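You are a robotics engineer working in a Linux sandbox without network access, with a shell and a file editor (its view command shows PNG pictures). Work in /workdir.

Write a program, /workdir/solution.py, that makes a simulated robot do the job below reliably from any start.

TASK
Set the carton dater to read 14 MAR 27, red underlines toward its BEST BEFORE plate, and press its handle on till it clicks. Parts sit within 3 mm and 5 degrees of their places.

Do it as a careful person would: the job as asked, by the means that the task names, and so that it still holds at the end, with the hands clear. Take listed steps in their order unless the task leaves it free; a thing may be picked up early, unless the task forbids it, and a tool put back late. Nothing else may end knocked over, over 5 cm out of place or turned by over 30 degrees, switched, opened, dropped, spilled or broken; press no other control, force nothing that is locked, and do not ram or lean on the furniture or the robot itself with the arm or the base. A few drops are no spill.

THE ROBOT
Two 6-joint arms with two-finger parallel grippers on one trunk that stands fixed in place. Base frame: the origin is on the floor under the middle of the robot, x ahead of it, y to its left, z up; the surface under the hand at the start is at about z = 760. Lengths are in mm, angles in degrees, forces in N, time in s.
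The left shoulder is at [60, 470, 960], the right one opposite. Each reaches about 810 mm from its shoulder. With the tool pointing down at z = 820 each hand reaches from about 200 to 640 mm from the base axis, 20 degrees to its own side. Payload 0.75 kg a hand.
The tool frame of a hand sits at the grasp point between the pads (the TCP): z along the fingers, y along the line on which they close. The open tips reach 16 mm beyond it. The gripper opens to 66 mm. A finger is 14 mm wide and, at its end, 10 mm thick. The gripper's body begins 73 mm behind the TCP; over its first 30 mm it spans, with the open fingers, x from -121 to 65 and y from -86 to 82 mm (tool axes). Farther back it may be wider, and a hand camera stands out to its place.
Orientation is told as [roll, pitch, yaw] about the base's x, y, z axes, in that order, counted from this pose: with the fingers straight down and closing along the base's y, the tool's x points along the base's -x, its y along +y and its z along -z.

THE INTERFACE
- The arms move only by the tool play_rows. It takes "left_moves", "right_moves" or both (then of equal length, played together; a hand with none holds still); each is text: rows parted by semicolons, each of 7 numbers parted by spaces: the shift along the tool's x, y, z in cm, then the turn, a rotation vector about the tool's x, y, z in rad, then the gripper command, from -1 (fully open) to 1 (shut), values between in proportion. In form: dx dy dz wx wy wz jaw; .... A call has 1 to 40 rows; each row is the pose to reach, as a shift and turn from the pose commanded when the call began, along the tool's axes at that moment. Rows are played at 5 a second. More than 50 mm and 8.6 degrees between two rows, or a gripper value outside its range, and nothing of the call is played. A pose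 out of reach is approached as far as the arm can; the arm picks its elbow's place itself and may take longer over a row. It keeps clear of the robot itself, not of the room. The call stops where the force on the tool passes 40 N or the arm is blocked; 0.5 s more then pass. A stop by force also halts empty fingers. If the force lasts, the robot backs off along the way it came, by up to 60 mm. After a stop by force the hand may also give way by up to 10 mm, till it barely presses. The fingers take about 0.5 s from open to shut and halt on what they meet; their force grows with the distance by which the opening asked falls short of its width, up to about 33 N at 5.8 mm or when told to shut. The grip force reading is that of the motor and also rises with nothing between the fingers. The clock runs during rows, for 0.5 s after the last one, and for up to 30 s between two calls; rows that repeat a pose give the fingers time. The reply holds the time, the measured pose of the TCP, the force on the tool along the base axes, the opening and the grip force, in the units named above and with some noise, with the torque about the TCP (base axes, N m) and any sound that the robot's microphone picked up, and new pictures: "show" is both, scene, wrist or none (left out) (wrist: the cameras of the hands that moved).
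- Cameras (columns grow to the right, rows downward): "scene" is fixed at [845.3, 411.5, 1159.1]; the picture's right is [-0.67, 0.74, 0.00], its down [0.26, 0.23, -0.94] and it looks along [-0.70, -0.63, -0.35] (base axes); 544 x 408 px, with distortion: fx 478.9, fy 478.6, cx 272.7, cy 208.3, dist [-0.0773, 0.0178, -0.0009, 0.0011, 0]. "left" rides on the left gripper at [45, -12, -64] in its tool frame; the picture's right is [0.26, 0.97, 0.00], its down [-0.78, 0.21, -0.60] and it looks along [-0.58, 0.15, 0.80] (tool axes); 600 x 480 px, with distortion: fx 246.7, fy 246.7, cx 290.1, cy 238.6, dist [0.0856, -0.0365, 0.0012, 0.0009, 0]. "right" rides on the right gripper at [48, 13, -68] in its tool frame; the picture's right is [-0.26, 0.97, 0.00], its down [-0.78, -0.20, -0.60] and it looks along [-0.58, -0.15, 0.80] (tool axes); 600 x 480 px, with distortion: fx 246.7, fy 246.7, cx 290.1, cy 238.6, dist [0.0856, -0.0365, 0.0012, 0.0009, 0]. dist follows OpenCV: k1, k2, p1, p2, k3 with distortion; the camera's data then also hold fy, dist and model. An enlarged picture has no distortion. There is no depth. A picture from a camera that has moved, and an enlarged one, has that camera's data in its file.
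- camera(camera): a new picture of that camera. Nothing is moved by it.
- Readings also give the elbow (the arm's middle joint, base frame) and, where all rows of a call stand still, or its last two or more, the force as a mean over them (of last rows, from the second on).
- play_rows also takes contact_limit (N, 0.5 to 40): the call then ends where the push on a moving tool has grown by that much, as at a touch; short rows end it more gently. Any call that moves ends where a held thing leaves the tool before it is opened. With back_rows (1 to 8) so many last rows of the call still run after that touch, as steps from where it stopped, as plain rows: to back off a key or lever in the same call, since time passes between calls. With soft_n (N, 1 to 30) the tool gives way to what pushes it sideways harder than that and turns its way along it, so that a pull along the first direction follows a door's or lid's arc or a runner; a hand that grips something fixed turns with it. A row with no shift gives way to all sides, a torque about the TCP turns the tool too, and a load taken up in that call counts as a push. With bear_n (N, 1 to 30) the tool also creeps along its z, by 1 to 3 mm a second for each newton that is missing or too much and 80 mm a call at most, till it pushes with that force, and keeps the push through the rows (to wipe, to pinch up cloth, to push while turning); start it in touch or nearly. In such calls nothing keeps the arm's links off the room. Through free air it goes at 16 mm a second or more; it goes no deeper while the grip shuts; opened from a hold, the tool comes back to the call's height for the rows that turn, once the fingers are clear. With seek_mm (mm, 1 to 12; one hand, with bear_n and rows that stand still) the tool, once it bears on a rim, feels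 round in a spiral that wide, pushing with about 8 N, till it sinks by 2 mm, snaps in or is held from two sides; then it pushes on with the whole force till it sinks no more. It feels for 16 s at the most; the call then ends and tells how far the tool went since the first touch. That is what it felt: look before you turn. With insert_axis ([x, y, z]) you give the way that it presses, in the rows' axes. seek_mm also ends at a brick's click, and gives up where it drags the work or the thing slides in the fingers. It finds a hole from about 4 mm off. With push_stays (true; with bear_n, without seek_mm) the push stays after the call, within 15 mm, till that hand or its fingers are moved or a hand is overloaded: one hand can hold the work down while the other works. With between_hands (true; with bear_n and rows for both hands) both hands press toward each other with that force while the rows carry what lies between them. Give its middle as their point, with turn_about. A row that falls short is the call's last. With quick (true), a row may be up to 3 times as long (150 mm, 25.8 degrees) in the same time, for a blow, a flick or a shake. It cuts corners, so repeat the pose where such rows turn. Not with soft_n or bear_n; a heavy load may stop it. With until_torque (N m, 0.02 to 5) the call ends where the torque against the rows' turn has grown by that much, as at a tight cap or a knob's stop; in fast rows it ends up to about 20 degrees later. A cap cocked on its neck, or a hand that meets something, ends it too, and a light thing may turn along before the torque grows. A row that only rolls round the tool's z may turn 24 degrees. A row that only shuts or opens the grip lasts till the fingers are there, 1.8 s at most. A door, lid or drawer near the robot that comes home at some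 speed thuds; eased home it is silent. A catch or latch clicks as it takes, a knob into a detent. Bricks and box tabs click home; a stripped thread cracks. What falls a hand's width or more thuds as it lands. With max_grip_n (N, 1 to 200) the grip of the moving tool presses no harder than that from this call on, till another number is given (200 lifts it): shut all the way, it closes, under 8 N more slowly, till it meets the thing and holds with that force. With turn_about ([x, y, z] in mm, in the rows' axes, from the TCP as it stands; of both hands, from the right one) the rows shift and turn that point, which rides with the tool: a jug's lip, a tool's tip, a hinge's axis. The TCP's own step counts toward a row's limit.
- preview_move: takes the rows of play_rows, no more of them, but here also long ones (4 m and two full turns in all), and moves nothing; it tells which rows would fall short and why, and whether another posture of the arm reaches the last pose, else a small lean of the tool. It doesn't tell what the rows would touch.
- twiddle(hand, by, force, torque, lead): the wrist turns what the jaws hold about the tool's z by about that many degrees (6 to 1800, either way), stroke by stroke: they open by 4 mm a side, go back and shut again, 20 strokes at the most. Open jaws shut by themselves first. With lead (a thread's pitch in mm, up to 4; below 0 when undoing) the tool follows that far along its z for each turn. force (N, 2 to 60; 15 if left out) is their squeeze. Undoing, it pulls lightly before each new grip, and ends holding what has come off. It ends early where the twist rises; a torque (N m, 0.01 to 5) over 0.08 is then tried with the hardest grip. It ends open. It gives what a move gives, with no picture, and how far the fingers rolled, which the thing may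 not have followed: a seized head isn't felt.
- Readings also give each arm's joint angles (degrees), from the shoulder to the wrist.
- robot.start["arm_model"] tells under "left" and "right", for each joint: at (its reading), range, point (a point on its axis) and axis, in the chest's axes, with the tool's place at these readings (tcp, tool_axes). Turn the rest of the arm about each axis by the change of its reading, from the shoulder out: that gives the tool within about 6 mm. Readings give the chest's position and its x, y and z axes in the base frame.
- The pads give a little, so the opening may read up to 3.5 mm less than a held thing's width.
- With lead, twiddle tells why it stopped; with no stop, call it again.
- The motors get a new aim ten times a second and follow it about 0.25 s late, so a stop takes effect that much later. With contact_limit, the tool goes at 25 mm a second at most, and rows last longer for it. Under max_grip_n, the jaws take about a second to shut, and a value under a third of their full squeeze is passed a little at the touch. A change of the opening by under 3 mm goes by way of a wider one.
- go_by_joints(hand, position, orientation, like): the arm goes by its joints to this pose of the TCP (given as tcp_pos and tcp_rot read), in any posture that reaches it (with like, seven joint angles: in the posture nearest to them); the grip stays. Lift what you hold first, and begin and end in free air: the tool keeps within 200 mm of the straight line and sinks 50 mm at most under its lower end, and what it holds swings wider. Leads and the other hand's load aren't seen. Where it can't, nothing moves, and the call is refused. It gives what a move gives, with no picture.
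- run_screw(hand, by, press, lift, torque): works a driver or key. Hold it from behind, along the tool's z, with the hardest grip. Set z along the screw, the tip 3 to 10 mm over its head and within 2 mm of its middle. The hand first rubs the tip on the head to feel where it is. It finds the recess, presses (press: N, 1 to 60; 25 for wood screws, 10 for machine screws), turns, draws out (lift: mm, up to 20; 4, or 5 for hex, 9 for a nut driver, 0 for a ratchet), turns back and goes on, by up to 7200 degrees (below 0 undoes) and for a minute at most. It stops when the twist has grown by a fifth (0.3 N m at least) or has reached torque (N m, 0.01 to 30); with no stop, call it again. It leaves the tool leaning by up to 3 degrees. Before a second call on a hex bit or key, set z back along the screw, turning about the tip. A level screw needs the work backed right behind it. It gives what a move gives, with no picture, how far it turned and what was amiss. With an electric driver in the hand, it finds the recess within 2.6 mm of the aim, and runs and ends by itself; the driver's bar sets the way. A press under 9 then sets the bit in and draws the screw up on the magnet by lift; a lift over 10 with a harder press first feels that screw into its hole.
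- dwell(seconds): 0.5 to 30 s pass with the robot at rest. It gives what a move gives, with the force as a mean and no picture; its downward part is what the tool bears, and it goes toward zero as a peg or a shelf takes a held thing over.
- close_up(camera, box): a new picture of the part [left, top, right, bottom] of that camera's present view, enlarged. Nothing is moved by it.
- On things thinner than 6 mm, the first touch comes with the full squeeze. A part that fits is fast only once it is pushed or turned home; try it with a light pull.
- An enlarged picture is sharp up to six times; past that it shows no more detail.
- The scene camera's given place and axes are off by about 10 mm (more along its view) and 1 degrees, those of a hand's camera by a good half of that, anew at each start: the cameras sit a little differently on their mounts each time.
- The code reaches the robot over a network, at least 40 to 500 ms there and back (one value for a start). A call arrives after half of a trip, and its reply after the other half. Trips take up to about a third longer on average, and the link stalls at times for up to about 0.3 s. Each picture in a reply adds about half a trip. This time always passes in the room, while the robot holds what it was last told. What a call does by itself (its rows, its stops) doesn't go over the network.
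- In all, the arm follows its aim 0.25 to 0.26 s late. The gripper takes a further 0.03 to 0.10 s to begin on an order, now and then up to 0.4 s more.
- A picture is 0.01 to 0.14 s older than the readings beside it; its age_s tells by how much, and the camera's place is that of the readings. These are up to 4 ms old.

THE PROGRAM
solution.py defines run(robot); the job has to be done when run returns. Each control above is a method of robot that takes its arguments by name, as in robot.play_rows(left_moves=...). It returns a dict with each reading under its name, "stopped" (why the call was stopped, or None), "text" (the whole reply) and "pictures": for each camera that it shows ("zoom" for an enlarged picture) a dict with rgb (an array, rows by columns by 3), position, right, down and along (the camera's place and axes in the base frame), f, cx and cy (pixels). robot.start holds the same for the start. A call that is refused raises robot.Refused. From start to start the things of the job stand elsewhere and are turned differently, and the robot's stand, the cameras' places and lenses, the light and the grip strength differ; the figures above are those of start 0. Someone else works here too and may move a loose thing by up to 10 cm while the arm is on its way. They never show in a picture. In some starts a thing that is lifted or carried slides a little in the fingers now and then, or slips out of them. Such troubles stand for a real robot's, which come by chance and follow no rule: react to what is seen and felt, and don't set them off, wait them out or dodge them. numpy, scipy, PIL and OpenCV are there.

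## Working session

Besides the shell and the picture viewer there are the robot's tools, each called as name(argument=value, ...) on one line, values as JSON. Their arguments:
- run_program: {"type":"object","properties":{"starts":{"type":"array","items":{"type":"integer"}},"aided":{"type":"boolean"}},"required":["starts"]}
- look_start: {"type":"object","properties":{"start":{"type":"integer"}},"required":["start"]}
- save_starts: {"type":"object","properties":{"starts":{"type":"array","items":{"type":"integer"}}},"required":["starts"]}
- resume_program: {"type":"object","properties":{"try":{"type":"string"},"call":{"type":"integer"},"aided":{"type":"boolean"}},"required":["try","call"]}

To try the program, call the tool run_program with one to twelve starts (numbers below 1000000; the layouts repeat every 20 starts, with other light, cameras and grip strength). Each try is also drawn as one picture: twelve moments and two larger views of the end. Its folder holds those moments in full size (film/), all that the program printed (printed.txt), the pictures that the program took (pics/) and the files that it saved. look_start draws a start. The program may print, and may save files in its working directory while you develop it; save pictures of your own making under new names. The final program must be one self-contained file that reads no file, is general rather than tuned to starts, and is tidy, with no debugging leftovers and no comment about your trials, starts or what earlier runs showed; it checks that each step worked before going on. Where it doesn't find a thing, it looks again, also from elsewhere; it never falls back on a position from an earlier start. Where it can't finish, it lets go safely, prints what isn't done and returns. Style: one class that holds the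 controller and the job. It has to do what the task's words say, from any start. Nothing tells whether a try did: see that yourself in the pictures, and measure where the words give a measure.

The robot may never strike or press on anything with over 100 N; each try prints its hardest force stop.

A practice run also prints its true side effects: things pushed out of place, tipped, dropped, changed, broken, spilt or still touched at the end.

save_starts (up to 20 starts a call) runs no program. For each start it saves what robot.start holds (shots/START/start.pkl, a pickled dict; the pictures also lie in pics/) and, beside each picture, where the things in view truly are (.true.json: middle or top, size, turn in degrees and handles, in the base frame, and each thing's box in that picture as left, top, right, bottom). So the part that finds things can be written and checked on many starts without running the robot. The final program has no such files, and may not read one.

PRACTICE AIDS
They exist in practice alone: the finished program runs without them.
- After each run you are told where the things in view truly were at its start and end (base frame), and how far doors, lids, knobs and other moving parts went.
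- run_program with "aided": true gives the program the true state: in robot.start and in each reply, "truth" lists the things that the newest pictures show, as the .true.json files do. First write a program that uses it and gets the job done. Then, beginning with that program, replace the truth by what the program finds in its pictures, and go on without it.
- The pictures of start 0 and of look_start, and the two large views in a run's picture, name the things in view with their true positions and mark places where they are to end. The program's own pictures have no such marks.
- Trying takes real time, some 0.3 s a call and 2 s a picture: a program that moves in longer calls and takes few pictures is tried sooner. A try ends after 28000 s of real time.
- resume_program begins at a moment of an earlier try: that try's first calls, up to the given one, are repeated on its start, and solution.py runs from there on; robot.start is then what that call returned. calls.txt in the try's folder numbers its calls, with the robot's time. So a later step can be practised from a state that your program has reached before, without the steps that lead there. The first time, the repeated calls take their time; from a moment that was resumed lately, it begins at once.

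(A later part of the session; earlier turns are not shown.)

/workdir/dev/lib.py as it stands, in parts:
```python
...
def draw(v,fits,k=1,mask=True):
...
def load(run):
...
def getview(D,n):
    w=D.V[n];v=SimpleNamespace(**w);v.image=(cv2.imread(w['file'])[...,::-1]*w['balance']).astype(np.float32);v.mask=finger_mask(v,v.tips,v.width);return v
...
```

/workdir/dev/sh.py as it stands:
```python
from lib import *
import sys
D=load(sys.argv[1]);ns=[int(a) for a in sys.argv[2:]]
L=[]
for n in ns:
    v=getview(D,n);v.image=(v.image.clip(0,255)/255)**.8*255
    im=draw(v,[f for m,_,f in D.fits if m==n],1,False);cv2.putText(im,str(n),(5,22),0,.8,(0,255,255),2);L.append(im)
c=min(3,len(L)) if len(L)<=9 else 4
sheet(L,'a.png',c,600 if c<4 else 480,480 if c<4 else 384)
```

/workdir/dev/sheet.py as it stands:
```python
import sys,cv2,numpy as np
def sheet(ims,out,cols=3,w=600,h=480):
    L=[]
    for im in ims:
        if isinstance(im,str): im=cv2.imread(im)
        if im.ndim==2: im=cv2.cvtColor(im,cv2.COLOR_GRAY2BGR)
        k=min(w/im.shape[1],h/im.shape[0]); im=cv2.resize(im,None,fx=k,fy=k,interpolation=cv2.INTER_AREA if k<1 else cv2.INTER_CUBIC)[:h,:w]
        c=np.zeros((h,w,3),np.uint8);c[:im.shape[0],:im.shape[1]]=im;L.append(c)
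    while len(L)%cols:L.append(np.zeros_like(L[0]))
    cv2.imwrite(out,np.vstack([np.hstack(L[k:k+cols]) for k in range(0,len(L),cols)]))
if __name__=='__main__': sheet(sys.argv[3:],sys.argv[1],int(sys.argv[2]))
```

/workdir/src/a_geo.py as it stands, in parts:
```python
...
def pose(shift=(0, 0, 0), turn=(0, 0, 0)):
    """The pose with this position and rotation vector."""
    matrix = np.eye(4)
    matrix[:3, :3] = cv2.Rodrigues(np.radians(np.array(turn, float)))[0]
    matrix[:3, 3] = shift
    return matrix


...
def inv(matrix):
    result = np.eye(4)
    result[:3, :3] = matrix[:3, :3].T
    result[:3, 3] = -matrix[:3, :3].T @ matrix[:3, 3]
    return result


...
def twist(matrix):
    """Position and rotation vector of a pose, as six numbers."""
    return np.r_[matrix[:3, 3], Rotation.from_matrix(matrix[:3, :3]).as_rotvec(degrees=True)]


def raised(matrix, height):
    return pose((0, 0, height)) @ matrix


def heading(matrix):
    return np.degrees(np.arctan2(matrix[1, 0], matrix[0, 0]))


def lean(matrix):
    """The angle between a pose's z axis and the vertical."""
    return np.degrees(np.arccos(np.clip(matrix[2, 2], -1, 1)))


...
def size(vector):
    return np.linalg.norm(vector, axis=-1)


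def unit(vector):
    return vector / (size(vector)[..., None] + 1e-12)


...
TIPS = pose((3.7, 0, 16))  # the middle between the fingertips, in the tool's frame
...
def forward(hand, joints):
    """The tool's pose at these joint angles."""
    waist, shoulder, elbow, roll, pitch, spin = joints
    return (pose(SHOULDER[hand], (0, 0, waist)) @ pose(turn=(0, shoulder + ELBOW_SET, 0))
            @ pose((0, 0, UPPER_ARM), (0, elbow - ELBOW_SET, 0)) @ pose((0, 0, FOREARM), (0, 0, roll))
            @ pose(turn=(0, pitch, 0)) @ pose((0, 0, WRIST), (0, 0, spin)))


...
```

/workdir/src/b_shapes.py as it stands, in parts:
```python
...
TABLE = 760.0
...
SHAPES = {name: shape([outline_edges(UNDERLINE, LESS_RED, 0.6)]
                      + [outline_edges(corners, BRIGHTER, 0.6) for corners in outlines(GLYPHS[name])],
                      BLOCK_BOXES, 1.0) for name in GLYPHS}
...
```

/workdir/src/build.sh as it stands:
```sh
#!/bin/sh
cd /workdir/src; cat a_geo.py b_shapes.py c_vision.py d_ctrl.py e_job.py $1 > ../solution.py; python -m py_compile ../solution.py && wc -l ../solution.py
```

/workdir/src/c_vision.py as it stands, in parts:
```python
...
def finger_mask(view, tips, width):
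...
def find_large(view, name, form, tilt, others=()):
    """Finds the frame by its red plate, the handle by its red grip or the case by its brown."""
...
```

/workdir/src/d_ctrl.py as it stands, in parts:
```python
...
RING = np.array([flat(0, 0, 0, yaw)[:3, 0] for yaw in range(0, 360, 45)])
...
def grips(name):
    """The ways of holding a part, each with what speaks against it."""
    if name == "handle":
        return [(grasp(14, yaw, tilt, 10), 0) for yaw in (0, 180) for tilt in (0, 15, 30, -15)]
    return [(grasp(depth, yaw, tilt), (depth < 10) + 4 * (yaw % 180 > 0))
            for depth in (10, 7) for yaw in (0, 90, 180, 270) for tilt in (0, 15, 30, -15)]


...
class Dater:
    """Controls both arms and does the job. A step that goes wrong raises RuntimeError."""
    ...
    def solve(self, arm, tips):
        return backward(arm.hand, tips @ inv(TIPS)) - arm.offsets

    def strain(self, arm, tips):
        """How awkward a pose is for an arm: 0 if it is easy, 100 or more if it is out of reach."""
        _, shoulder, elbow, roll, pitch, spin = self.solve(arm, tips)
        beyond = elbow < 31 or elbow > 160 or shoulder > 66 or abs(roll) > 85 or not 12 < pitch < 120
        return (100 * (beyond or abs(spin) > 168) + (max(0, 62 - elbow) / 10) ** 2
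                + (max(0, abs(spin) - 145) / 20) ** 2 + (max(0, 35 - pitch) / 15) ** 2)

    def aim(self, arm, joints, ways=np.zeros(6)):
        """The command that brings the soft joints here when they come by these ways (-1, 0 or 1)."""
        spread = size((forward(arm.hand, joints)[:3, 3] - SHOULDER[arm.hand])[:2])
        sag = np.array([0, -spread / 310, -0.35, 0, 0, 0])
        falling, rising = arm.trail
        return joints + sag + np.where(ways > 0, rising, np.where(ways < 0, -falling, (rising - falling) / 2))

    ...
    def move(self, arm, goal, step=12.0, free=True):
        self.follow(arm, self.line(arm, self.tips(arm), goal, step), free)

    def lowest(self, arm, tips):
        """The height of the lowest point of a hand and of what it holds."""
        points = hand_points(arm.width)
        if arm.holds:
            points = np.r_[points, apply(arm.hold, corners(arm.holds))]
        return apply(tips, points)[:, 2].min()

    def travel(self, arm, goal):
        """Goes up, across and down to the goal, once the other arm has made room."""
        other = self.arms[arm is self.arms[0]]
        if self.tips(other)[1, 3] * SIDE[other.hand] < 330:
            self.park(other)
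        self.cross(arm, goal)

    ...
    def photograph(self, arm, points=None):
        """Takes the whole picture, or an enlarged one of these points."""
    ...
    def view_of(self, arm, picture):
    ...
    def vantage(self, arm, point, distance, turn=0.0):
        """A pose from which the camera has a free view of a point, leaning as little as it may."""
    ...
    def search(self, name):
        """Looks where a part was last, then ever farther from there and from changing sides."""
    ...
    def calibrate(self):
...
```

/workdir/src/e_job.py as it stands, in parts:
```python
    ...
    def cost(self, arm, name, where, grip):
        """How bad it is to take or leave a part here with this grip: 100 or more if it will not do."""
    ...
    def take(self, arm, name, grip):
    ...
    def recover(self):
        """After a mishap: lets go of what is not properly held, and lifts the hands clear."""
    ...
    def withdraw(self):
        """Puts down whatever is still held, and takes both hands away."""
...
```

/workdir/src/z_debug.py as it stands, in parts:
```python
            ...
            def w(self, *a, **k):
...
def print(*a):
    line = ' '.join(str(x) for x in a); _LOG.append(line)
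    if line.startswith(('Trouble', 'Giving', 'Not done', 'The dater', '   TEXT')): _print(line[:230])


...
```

View /workdir/dev/a.png

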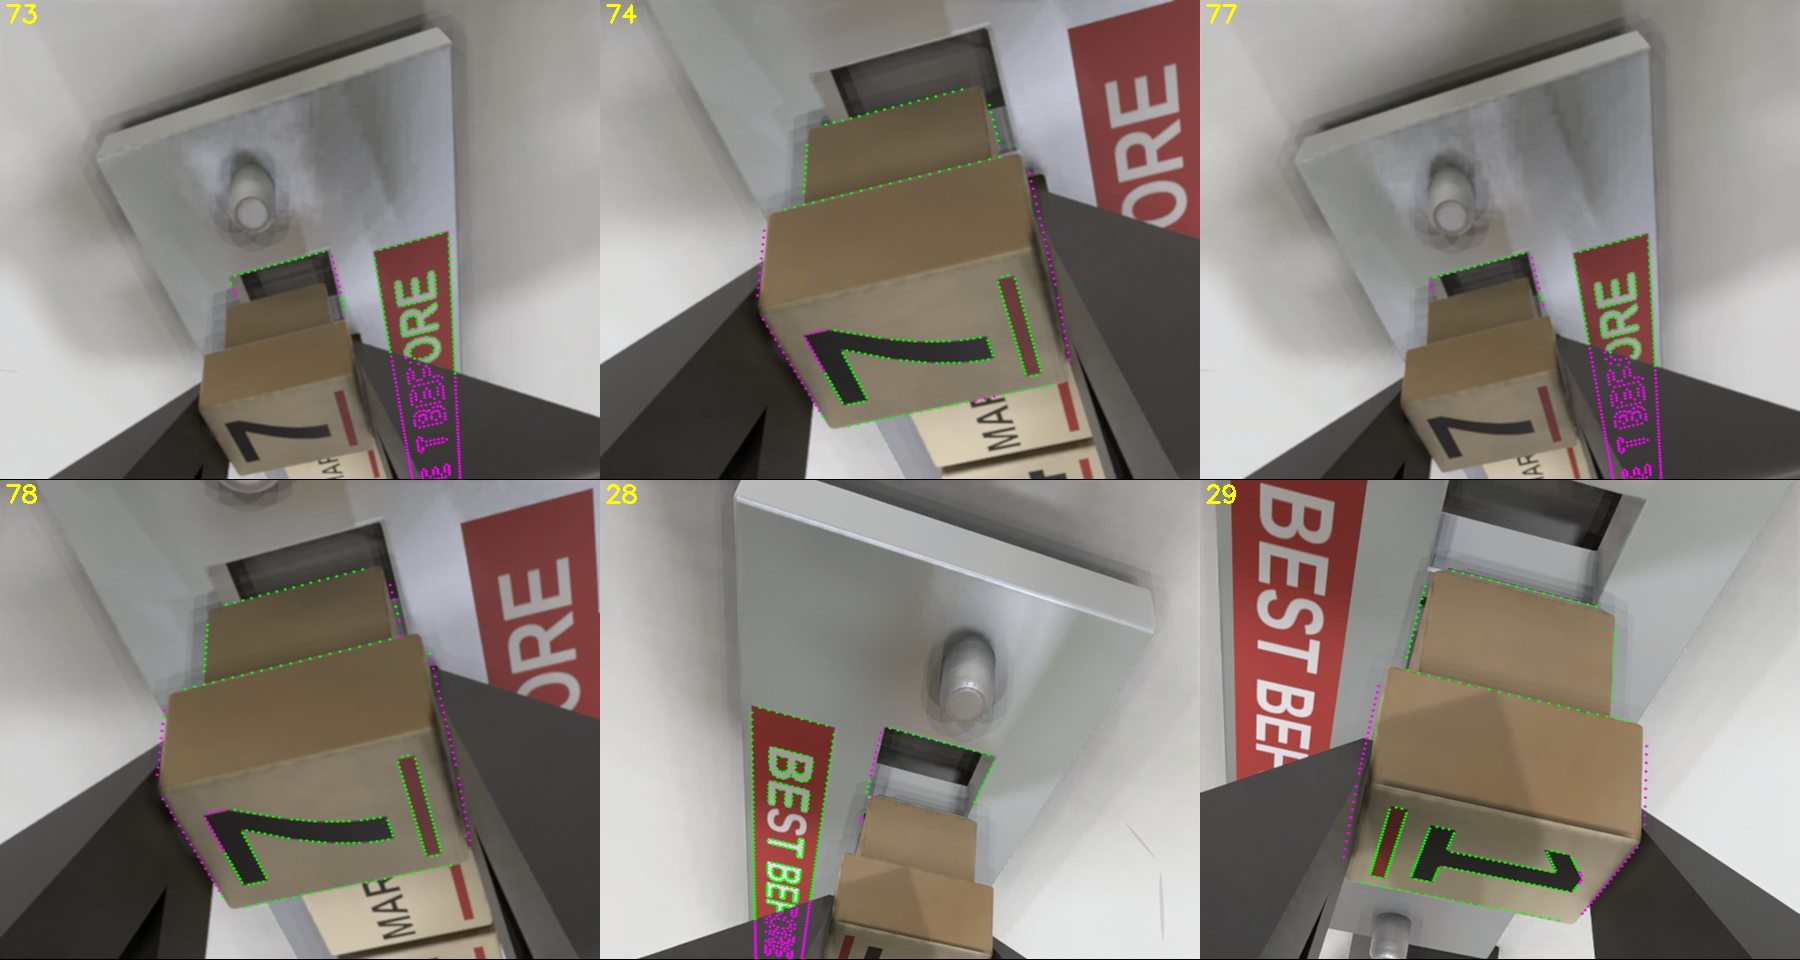

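```bash
cd /workdir/dev; python sh.py 016_start4 75 76 77 78 79 80 81 82 83 85 126 127 2>&1 | tail -3
```

```text
(no output)
```

View /workdir/dev/a.png

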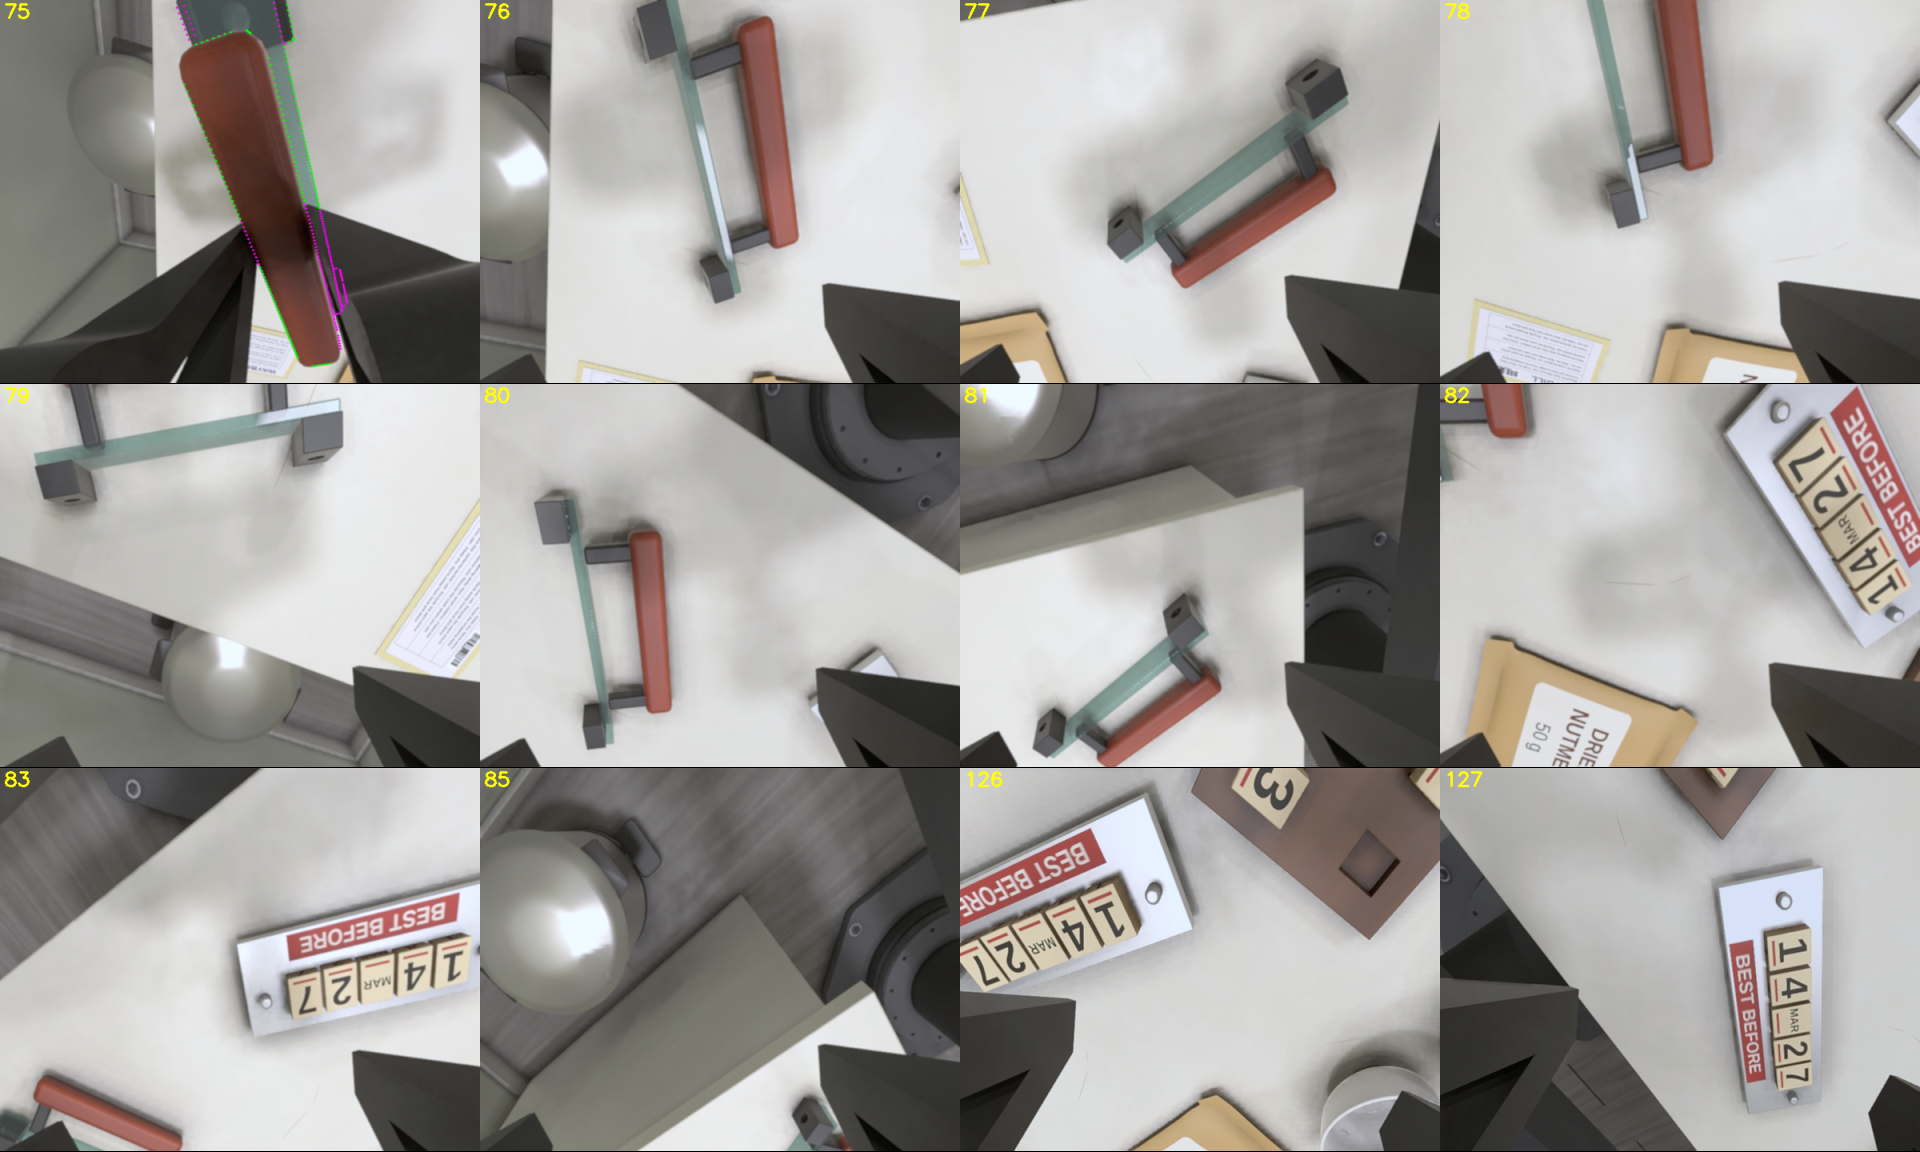

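```bash
cd /workdir/src; cat > t_drop.py <<'E'


def _drop(d, arm, target, speed, height):
    start = d.tips(arm)
    start = raised(start, TABLE + height - d.lowest(arm, start))
    d.move(arm, start, 20.0)
    way = unit(np.r_[target - start[:2, 3], 0])
    goal = start.copy(); goal[:2, 3] = target + way[:2] * 10
    if d.strain(arm, goal) > 50:
        goal = d.vantage(arm, np.r_[target, TABLE], 200); goal[:3, 3] = np.r_[target, start[2, 3] + 5]
    d.move(arm, pose(-way * 50) @ goal, 40.0)
    n = max(3, int(60 / speed))
    cmds = [d.aim(arm, d.solve(arm, pose(-way * (50 - 60 * (k + 1) / n)) @ goal)) for k in range(n)]
    origin = inv(forward(arm.hand, arm.command))
    steps = [twist(origin @ forward(arm.hand, c)) for c in cmds + cmds[-1:] * 2]
    text = "; ".join(" ".join(f"{v:.5f}" for v in (*s[:3] / 10, *np.radians(s[3:]), 1 if k < n - 3 else -1)) for k, s in enumerate(steps))
    d.reply = d.robot.play_rows(**{arm.hand + "_moves": text}, show="none")
    arm.command, arm.holds, arm.width = cmds[-1], None, 66.0
    print('   TEXT drop', d.reply.get('heard'), d.reply['stopped'])


def _run(robot):
    d = Dater(robot); d.calibrate(); d.search('handle'); d.search('MAR')
    rng = np.random.default_rng(int(abs(d.things['frame'][0, 3]) * 10))
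    F, C = d.things['frame'], d.things['case']
    mid = (F[:2, 3] + C[:2, 3]) / 2
    targets = [mid + (-50, 0), mid + (50, 0), C[:2, 3] + (0, -30), mid + (0, -10), F[:2, 3] + (-20, 0), C[:2, 3] + (-20, 20), F[:2, 3] + (30, 0), F[:2, 3]]
    log = []
    for k, (name, target) in enumerate(zip(("1", "4", "MAR", "2", "7", "9", "3", "handle"), targets)):
        try:
            if name not in d.things: continue
            c, arm, grip = min(((d.cost(a, name, d.things[name], g) + dr + d.cost(a, name, pose(np.r_[target - d.things[name][:2, 3], 30]) @ d.things[name], g), a, g) for a in d.arms for g, dr in grips(name)), key=lambda t: t[0])
            d.take(arm, name, grip)
            _drop(d, arm, target, (8, 15, 25)[k % 3], 85 if k < 6 else 45)
            for dist, turn, rad in ((250, 0, 140), (200, 70, 100), (200, -70, 100)):
                point = np.r_[target, TABLE + 15]
                tips = d.vantage(arm, point, dist, turn)
                if tips is not None:
                    d.travel(arm, tips)
                    p = d.photograph(arm, point + rad * RING); d.view_of(arm, p)
                    print('   TEXT pic', p['n'], name)
        except RuntimeError as e:
            print('Trouble', e); d.recover()
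    d.withdraw()
E
./build.sh "z_debug.py t_drop.py"
```

```text
1375 ../solution.py
```

run_program(starts=[21,26])

```text
start 21: the program crashed; ended at 425 s after 101 calls; force stops 0; side effects: none; picture: runs/017_start21/film.png
truly, at the start (base frame, mm): dater frame middle [372.0, -107.0, 774.0], turned 32.0 degrees; digit seven block middle [299.0, 180.0, 781.0], turned -89.0 degrees; digit one block middle [301.0, 96.0, 781.0], turned -89.0 degrees; march block middle [361.0, 182.0, 781.0], turned -89.0 degrees; digit two block middle [362.0, 140.0, 781.0], turned -89.0 degrees; digit four block middle [363.0, 56.0, 781.0], turned -89.0 degrees; dater handle middle [387.0, -416.0, 794.0], turned -16.0 degrees; digit nine block middle [363.0, 98.0, 781.0], turned -89.0 degrees; digit three block middle [301.0, 54.0, 781.0], turned -89.0 degrees; may block middle [300.0, 138.0, 781.0], turned -89.0 degrees; type case middle [331.0, 118.0, 767.0], turned -89.0 degrees; teacup middle [570.0, 50.0, 791.0], turned 60.0 degrees; teacup middle [580.0, -70.0, 791.0], turned -70.0 degrees; sealed nutmeg pouch middle [575.0, -235.0, 767.0]; thank-you card middle [560.0, 190.0, 761.0], turned -95.0 degrees; waybill sticker middle [575.0, -420.0, 761.0], turned -94.0 degrees
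truly, at the end (base frame, mm): dater frame middle [372.0, -107.0, 774.0], turned 32.0 degrees; digit seven block middle [299.0, 180.0, 781.0], turned -89.0 degrees; digit one block middle [301.0, 96.0, 781.0], turned -89.0 degrees; march block middle [361.0, 182.0, 781.0], turned -89.0 degrees; digit two block middle [362.0, 140.0, 781.0], turned -89.0 degrees; digit four block middle [363.0, 56.0, 781.0], turned -89.0 degrees; dater handle middle [387.0, -416.0, 794.0], turned -16.0 degrees; waybill sticker middle [575.0, -420.0, 761.0], turned -94.0 degrees; label backing card middle [575.0, -420.0, 760.0], turned -94.0 degrees; open mango pouch middle [610.0, 365.0, 768.0]; sealed nutmeg pouch middle [575.0, -235.0, 767.0]; sealer arm middle [733.0, 620.0, 903.0], turned to -24.0 degrees (shut -24.0, open 0.0); sponge middle [560.0, 780.0, 776.0]; thank-you card middle [560.0, 190.0, 761.0], turned -95.0 degrees; may block middle [300.0, 138.0, 781.0], turned -89.0 degrees; mailing box middle [760.0, -330.0, 810.0], turned -90.0 degrees
truly, parts that move: sealer arm turns from -24 (shut) to 0 (open) degrees: -24 at the start, -24 to -24 on the way, -24 at the end
Traceback (most recent call last):
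  File "solution.py", line 1328, in run
    _run(robot)
    ~~~~^^^^^^^
  File "solution.py", line 1354, in _run
    d = Dater(robot); d.calibrate(); d.search('handle'); d.search('MAR')
                                                         ~~~~~~~~^^^^^^^
  File "solution.py", line 1301, in w
    r = g(self, *a, **k)
  File "solution.py", line 898, in search
    raise RuntimeError(f"part {name} was not found")
RuntimeError: part MAR was not found

start 26: the program ran to its end; ended at 690 s after 274 calls; force stops 0; side effects: type on the floor; picture: runs/017_start26/film.png
truly, at the start (base frame, mm): dater frame middle [290.0, -188.0, 774.0], turned 85.0 degrees; digit seven block middle [312.0, 184.0, 781.0], turned -71.0 degrees; digit one block middle [340.0, 104.0, 781.0], turned -71.0 degrees; march block middle [371.0, 204.0, 781.0], turned -71.0 degrees; digit two block middle [385.0, 164.0, 781.0], turned -71.0 degrees; digit four block middle [412.0, 85.0, 781.0], turned -71.0 degrees; dater handle middle [483.0, -224.0, 794.0], turned -87.0 degrees; digit three block middle [353.0, 64.0, 781.0], turned -71.0 degrees; may block middle [326.0, 144.0, 781.0], turned -71.0 degrees; digit nine block middle [398.0, 124.0, 781.0], turned -71.0 degrees; type case middle [362.0, 134.0, 767.0], turned -71.0 degrees; waybill sticker middle [575.0, -270.0, 761.0], turned -94.0 degrees; label backing card middle [575.0, -270.0, 760.0], turned -94.0 degrees; sealed nutmeg pouch middle [575.0, -85.0, 767.0]; teacup middle [580.0, 80.0, 791.0], turned -70.0 degrees; teacup middle [570.0, 200.0, 791.0], turned 60.0 degrees
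truly, at the end (base frame, mm): dater frame middle [290.0, -188.0, 774.0], turned 85.0 degrees; digit seven block middle [-32.0, -475.0, 13.0], turned -166.0 degrees; digit one block middle [280.0, -24.0, 775.0], turned -71.0 degrees; march block middle [326.0, 77.0, 789.0], turned -41.0 degrees; digit two block middle [339.0, -52.0, 770.0], turned -69.0 degrees; digit four block middle [388.0, 5.0, 775.0], turned -70.0 degrees; dater handle middle [347.0, -183.0, 786.0], turned -102.0 degrees; digit three block middle [339.0, -176.0, 772.0], turned -102.0 degrees; thank-you card middle [560.0, 340.0, 761.0], turned -95.0 degrees; may block middle [326.0, 143.0, 781.0], turned -71.0 degrees; digit nine block middle [378.0, 135.0, 789.0], turned -71.0 degrees; type case middle [362.0, 133.0, 767.0], turned -71.0 degrees; waybill sticker middle [575.0, -270.0, 761.0], turned -94.0 degrees; label backing card middle [575.0, -270.0, 760.0], turned -94.0 degrees; teacup middle [570.0, 200.0, 791.0], turned 60.0 degrees; open mango pouch middle [610.0, 515.0, 768.0]
   TEXT drop thud None
   TEXT pic 26 1
   TEXT pic 27 1
   TEXT pic 28 1
   TEXT drop thud None
   TEXT pic 32 4
   TEXT pic 33 4
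   TEXT pic 34 4
   TEXT drop None None
   TEXT pic 38 MAR
   TEXT pic 39 MAR
   TEXT pic 40 MAR
   TEXT drop None None
   TEXT pic 44 2
   TEXT pic 45 2
   TEXT pic 46 2
   TEXT drop thud None
   TEXT pic 50 7
   TEXT pic 51 7
   TEXT pic 52 7
   TEXT drop None None
   TEXT pic 56 9
   TEXT pic 57 9
   TEXT pic 58 9
   TEXT drop None None
   TEXT pic 62 3
   TEXT pic 63 3
   TEXT pic 64 3
   TEXT drop None None
   TEXT pic 68 handle
   TEXT pic 69 handle
   TEXT pic 70 handle
```

```bash
cd /workdir/dev; grep -vE "^   (mv|nd) " ../runs/017_start21/log.txt | cut -c1-170 | head -70; python sh.py 017_start21 1 2 7 8 9 21 22 23 24 25 26 27
```

```text
0.0 >> calibrate []
left offsets [  0.34   6.08 -14.44   1.81   7.53  -0.47] mount [-0.54 -0.38 -0.02] cam [ 49.98 -11.03 -81.02] bal [0.95 0.98 1.09]
right offsets [-3.22  0.46 -0.97 -1.17  1.31 -1.05] mount [0.31 0.57 0.01] cam [ 41.22   9.34 -78.96] bal [0.98 0.97 1.05]
   left case [362.44 100.88] [-1.42 -2.07  0.39  1.62  1.57 -0.61]
   left case [362.44 100.88] [ 23.6    5.87 -40.1   -0.42  -0.16   0.11]
   right frame [ 391.57 -126.33] [ 1.93  0.63  1.19 -0.22 -0.01  0.03]
   right frame [ 391.57 -126.33] [ 0.35  0.28  0.54 -0.82 -0.47 -0.14]
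   right case [362.44 100.88] [-0.34 -1.17  1.2   0.18  0.45  0.71]
   right case [362.44 100.88] [-0.39  0.55  1.74 -2.2   1.09  0.05]
   right frame [ 391.57 -126.33] [-0.2   0.45 -0.14 -0.07 -0.11  0.09]
   right frame [ 391.57 -126.33] [-0.41 -0.11 -0.59 -0.5  -0.24 -0.04]
   right frame [ 391.57 -126.33] [-0.44  0.6  -0.09 -0.5  -0.34  0.02]
   right frame [ 391.57 -126.33] [ 0.46 -0.21 -0.19 -0.    0.14 -0.02]
   right frame [ 391.57 -126.33] [-0.29 -0.14 -0.21  0.37  0.25  0.05]
   right frame [ 391.57 -126.33] [-0.02 -0.45 -0.48  0.5   0.22  0.01]
   left case [362.44 100.88] [  0.83  -0.1  -10.43  -0.65   1.28  -0.16]
   left case [376.   100.93] [  9.55 -13.1  -18.83  -0.67  -0.23  -0.06]
   left case [376.   100.93] [-0.31  0.23  0.3   0.46 -0.07  0.03]
   left case [364.07 100.96] [-0.   -0.   22.51 -0.51  0.02  0.  ]
   left case [366.33  92.36] [ 0.    0.   20.73 -0.24  0.04  0.  ]
{'case': (array([366.33,  92.36, 774.  ]), np.float64(86.4)), 'frame': (array([ 391.57, -126.33,  778.  ]), np.float64(27.8))}
230.9 >> search ['handle']
268.1 >> search ['MAR']
  pic 26 track 1 score 0.00 n 0 moved [0. 0. 0. 0. 0. 0.] at [330.64  71.85 796.  ] -93.2
  pic 26 track 4 score 0.00 n 0 moved [0. 0. 0. 0. 0. 0.] at [397.43  20.44 796.  ] -93.6
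  pic 27 track 1 score 0.00 n 0 moved [0. 0. 0. 0. 0. 0.] at [332.34  78.14 796.  ] -93.6
  pic 27 track 4 score 0.00 n 0 moved [0. 0. 0. 0. 0. 0.] at [398.57  27.12 796.  ] -93.6
  pic 28 track 1 score 0.43 n 122 moved [-0.53 -0.71  1.21 -0.01 -0.02 -0.03] at [336.04  52.72 797.21] -93.4
  pic 29 track 4 score 0.81 n 220 moved [-8.17  3.87 13.85 -0.07 -0.06  0.87] at [382.7   46.59 809.85] -93.2
  pic 29 track 9 score 0.99 n 268 moved [-8.33  5.97 20.62  0.02  0.06  0.06] at [387.53  92.62 816.62] -93.4
  pic 29 track 2 score 0.90 n 240 moved [-3.92  5.03 17.58 -0.07  0.02 -0.27] at [389.09 134.21 813.58] -93.7
  pic 29 track 1 score 0.85 n 155 moved [-0.83  1.2   2.72 -0.04  0.01 -0.56] at [314.9   89.92 798.72] -93.6
  pic 29 track MAY score 0.92 n 259 moved [-3.94  9.47 17.28 -0.06  0.02 -0.19] at [326.12 138.06 813.28] -93.6
  pic 30 track 1 score 0.82 n 210 moved [ 0.65 -2.2  10.04 -0.03  0.12  0.56] at [331.24  79.56 806.04] -93.5
  pic 30 track 4 score 0.76 n 210 moved [-1.28 -6.55 14.    0.07 -0.02 -0.21] at [392.57  31.54 810.  ] -93.6
  pic 31 track 4 score 0.97 n 263 moved [ 3.54 -2.95 17.85  0.11 -0.09  0.71] at [390.59  48.58 813.85] -93.0
  pic 31 track 3 score 1.00 n 268 moved [ 3.28  1.48 16.38 -0.02 -0.03 -0.21] at [327.85  52.33 812.38] -93.3
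  pic 31 track 9 score 0.96 n 261 moved [ 7.25 -3.11 19.13  0.17  0.02  0.5 ] at [392.98  90.84 815.13] -93.0
  pic 31 track 2 score 0.93 n 248 moved [12.35 -3.51 21.13  0.15 -0.03  0.54] at [395.15 132.44 817.13] -92.9
  pic 34 track 3 score 0.98 n 210 moved [ 2.25 -0.24  2.63  0.   -0.06  0.46] at [330.6   39.4  798.63] -92.7
```

View /workdir/dev/a.png

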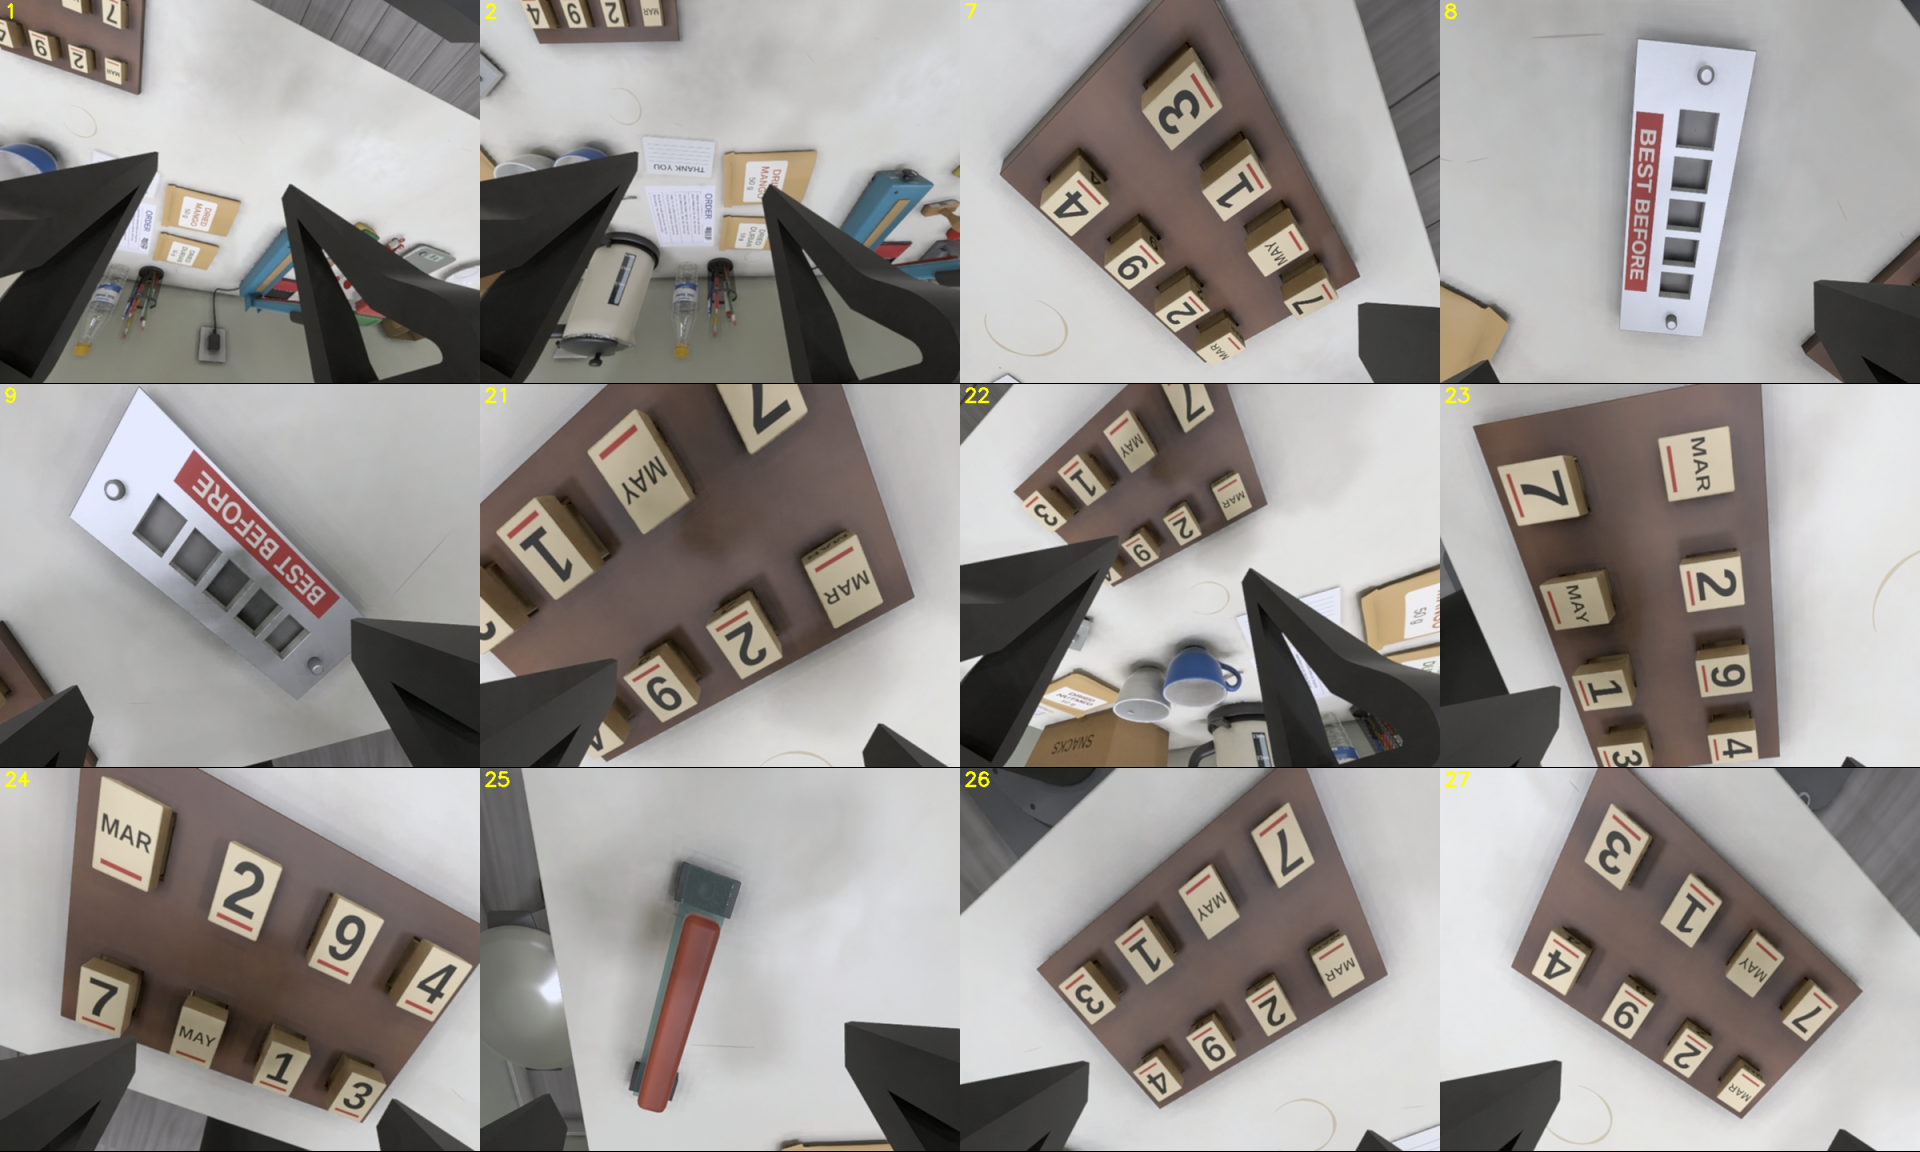

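```bash
cd /workdir/dev; cat > t36.py <<'E'
from lib import *
import sys
D=load(sys.argv[1]);L=[]
cams={w['hand']:w['camera'] for w in D.views}
for n in range(1,int(sys.argv[2])+1):
    if n not in D.V: continue
    v=getview(D,n);v.tips=forward(v.hand,v.joints)@TIPS;v.pose=v.tips@cams[v.hand];v.mask=finger_mask(v,v.tips,v.width);fs=[]
    for name in('frame','case'):
        f=find_large(v,name,SHAPES[name],6.)
        if f is not None:
            print(n,v.hand,name,'score %.2f n %d/%d'%(f.score,f.count,len(f.edges)),f.pose[:3,3],'%.1f lean %.1f'%(heading(f.pose),lean(f.pose)),'dist %.0f'%size(f.pose[:3,3]-v.pose[:3,3]));fs.append(f)
    if v.hand=='left':
        im=draw(v,fs,1,True);cv2.putText(im,str(n),(5,22),0,.8,(0,255,255),2);L.append(im)
sheet(L[:16],'a.png',4,480,384)
E
python t36.py 017_start21 24
```

```text
1 left case score 0.93 n 113/200 [314.66  99.64 740.83] 85.3 lean 4.9 dist 422
3 left case score 1.00 n 192/192 [322.24 118.98 773.42] 85.8 lean 1.6 dist 321
4 right frame score 0.99 n 668/677 [379.07 -96.34 784.1 ] 29.9 lean 1.8 dist 396
5 right frame score 0.99 n 618/677 [374.9  -94.98 781.18] 29.8 lean 1.9 dist 335
6 right case score 0.73 n 130/200 [331.02 144.28 751.32] 89.5 lean 3.9 dist 434
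7 right case score 0.75 n 137/200 [324.35 124.24 778.31] 88.9 lean 1.4 dist 280
8 right frame score 1.00 n 677/677 [368.12 -97.37 777.36] 30.0 lean 2.0 dist 293
9 right frame score 1.00 n 677/677 [ 366.27 -102.88  776.47] 29.7 lean 0.9 dist 207
10 right frame score 1.00 n 677/677 [366.2  -98.74 777.63] 29.8 lean 1.5 dist 262
11 right frame score 1.00 n 677/677 [ 369.2  -100.94  777.29] 29.6 lean 1.9 dist 208
12 right frame score 1.00 n 677/677 [ 369.3  -101.4   776.83] 29.8 lean 1.7 dist 258
13 right frame score 1.00 n 677/677 [ 369.01 -104.23  776.56] 29.6 lean 1.2 dist 205
14 left frame score 0.90 n 602/677 [ 367.65 -104.43  775.46] 26.8 lean 0.9 dist 227
16 left case score 0.99 n 164/192 [324.67 119.33 773.98] 86.2 lean 2.0 dist 233
18 left case score 0.90 n 113/192 [328.23 118.3  773.56] 86.4 lean 1.3 dist 172
19 left case score 0.81 n 142/192 [324.58 117.33 774.81] 86.2 lean 1.1 dist 224
20 left case score 0.96 n 181/192 [325.47 117.   773.9 ] 86.2 lean 1.6 dist 225
21 left case score 0.96 n 109/192 [326.21 122.34 775.14] 86.3 lean 2.0 dist 175
22 left case score 0.97 n 143/192 [326.14 122.3  774.89] 86.4 lean 2.2 dist 176
23 left case score 0.94 n 146/192 [326.2  123.07 775.06] 86.1 lean 1.6 dist 229
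24 left case score 0.87 n 141/192 [329.33 121.1  773.74] 86.3 lean 1.2 dist 187
```

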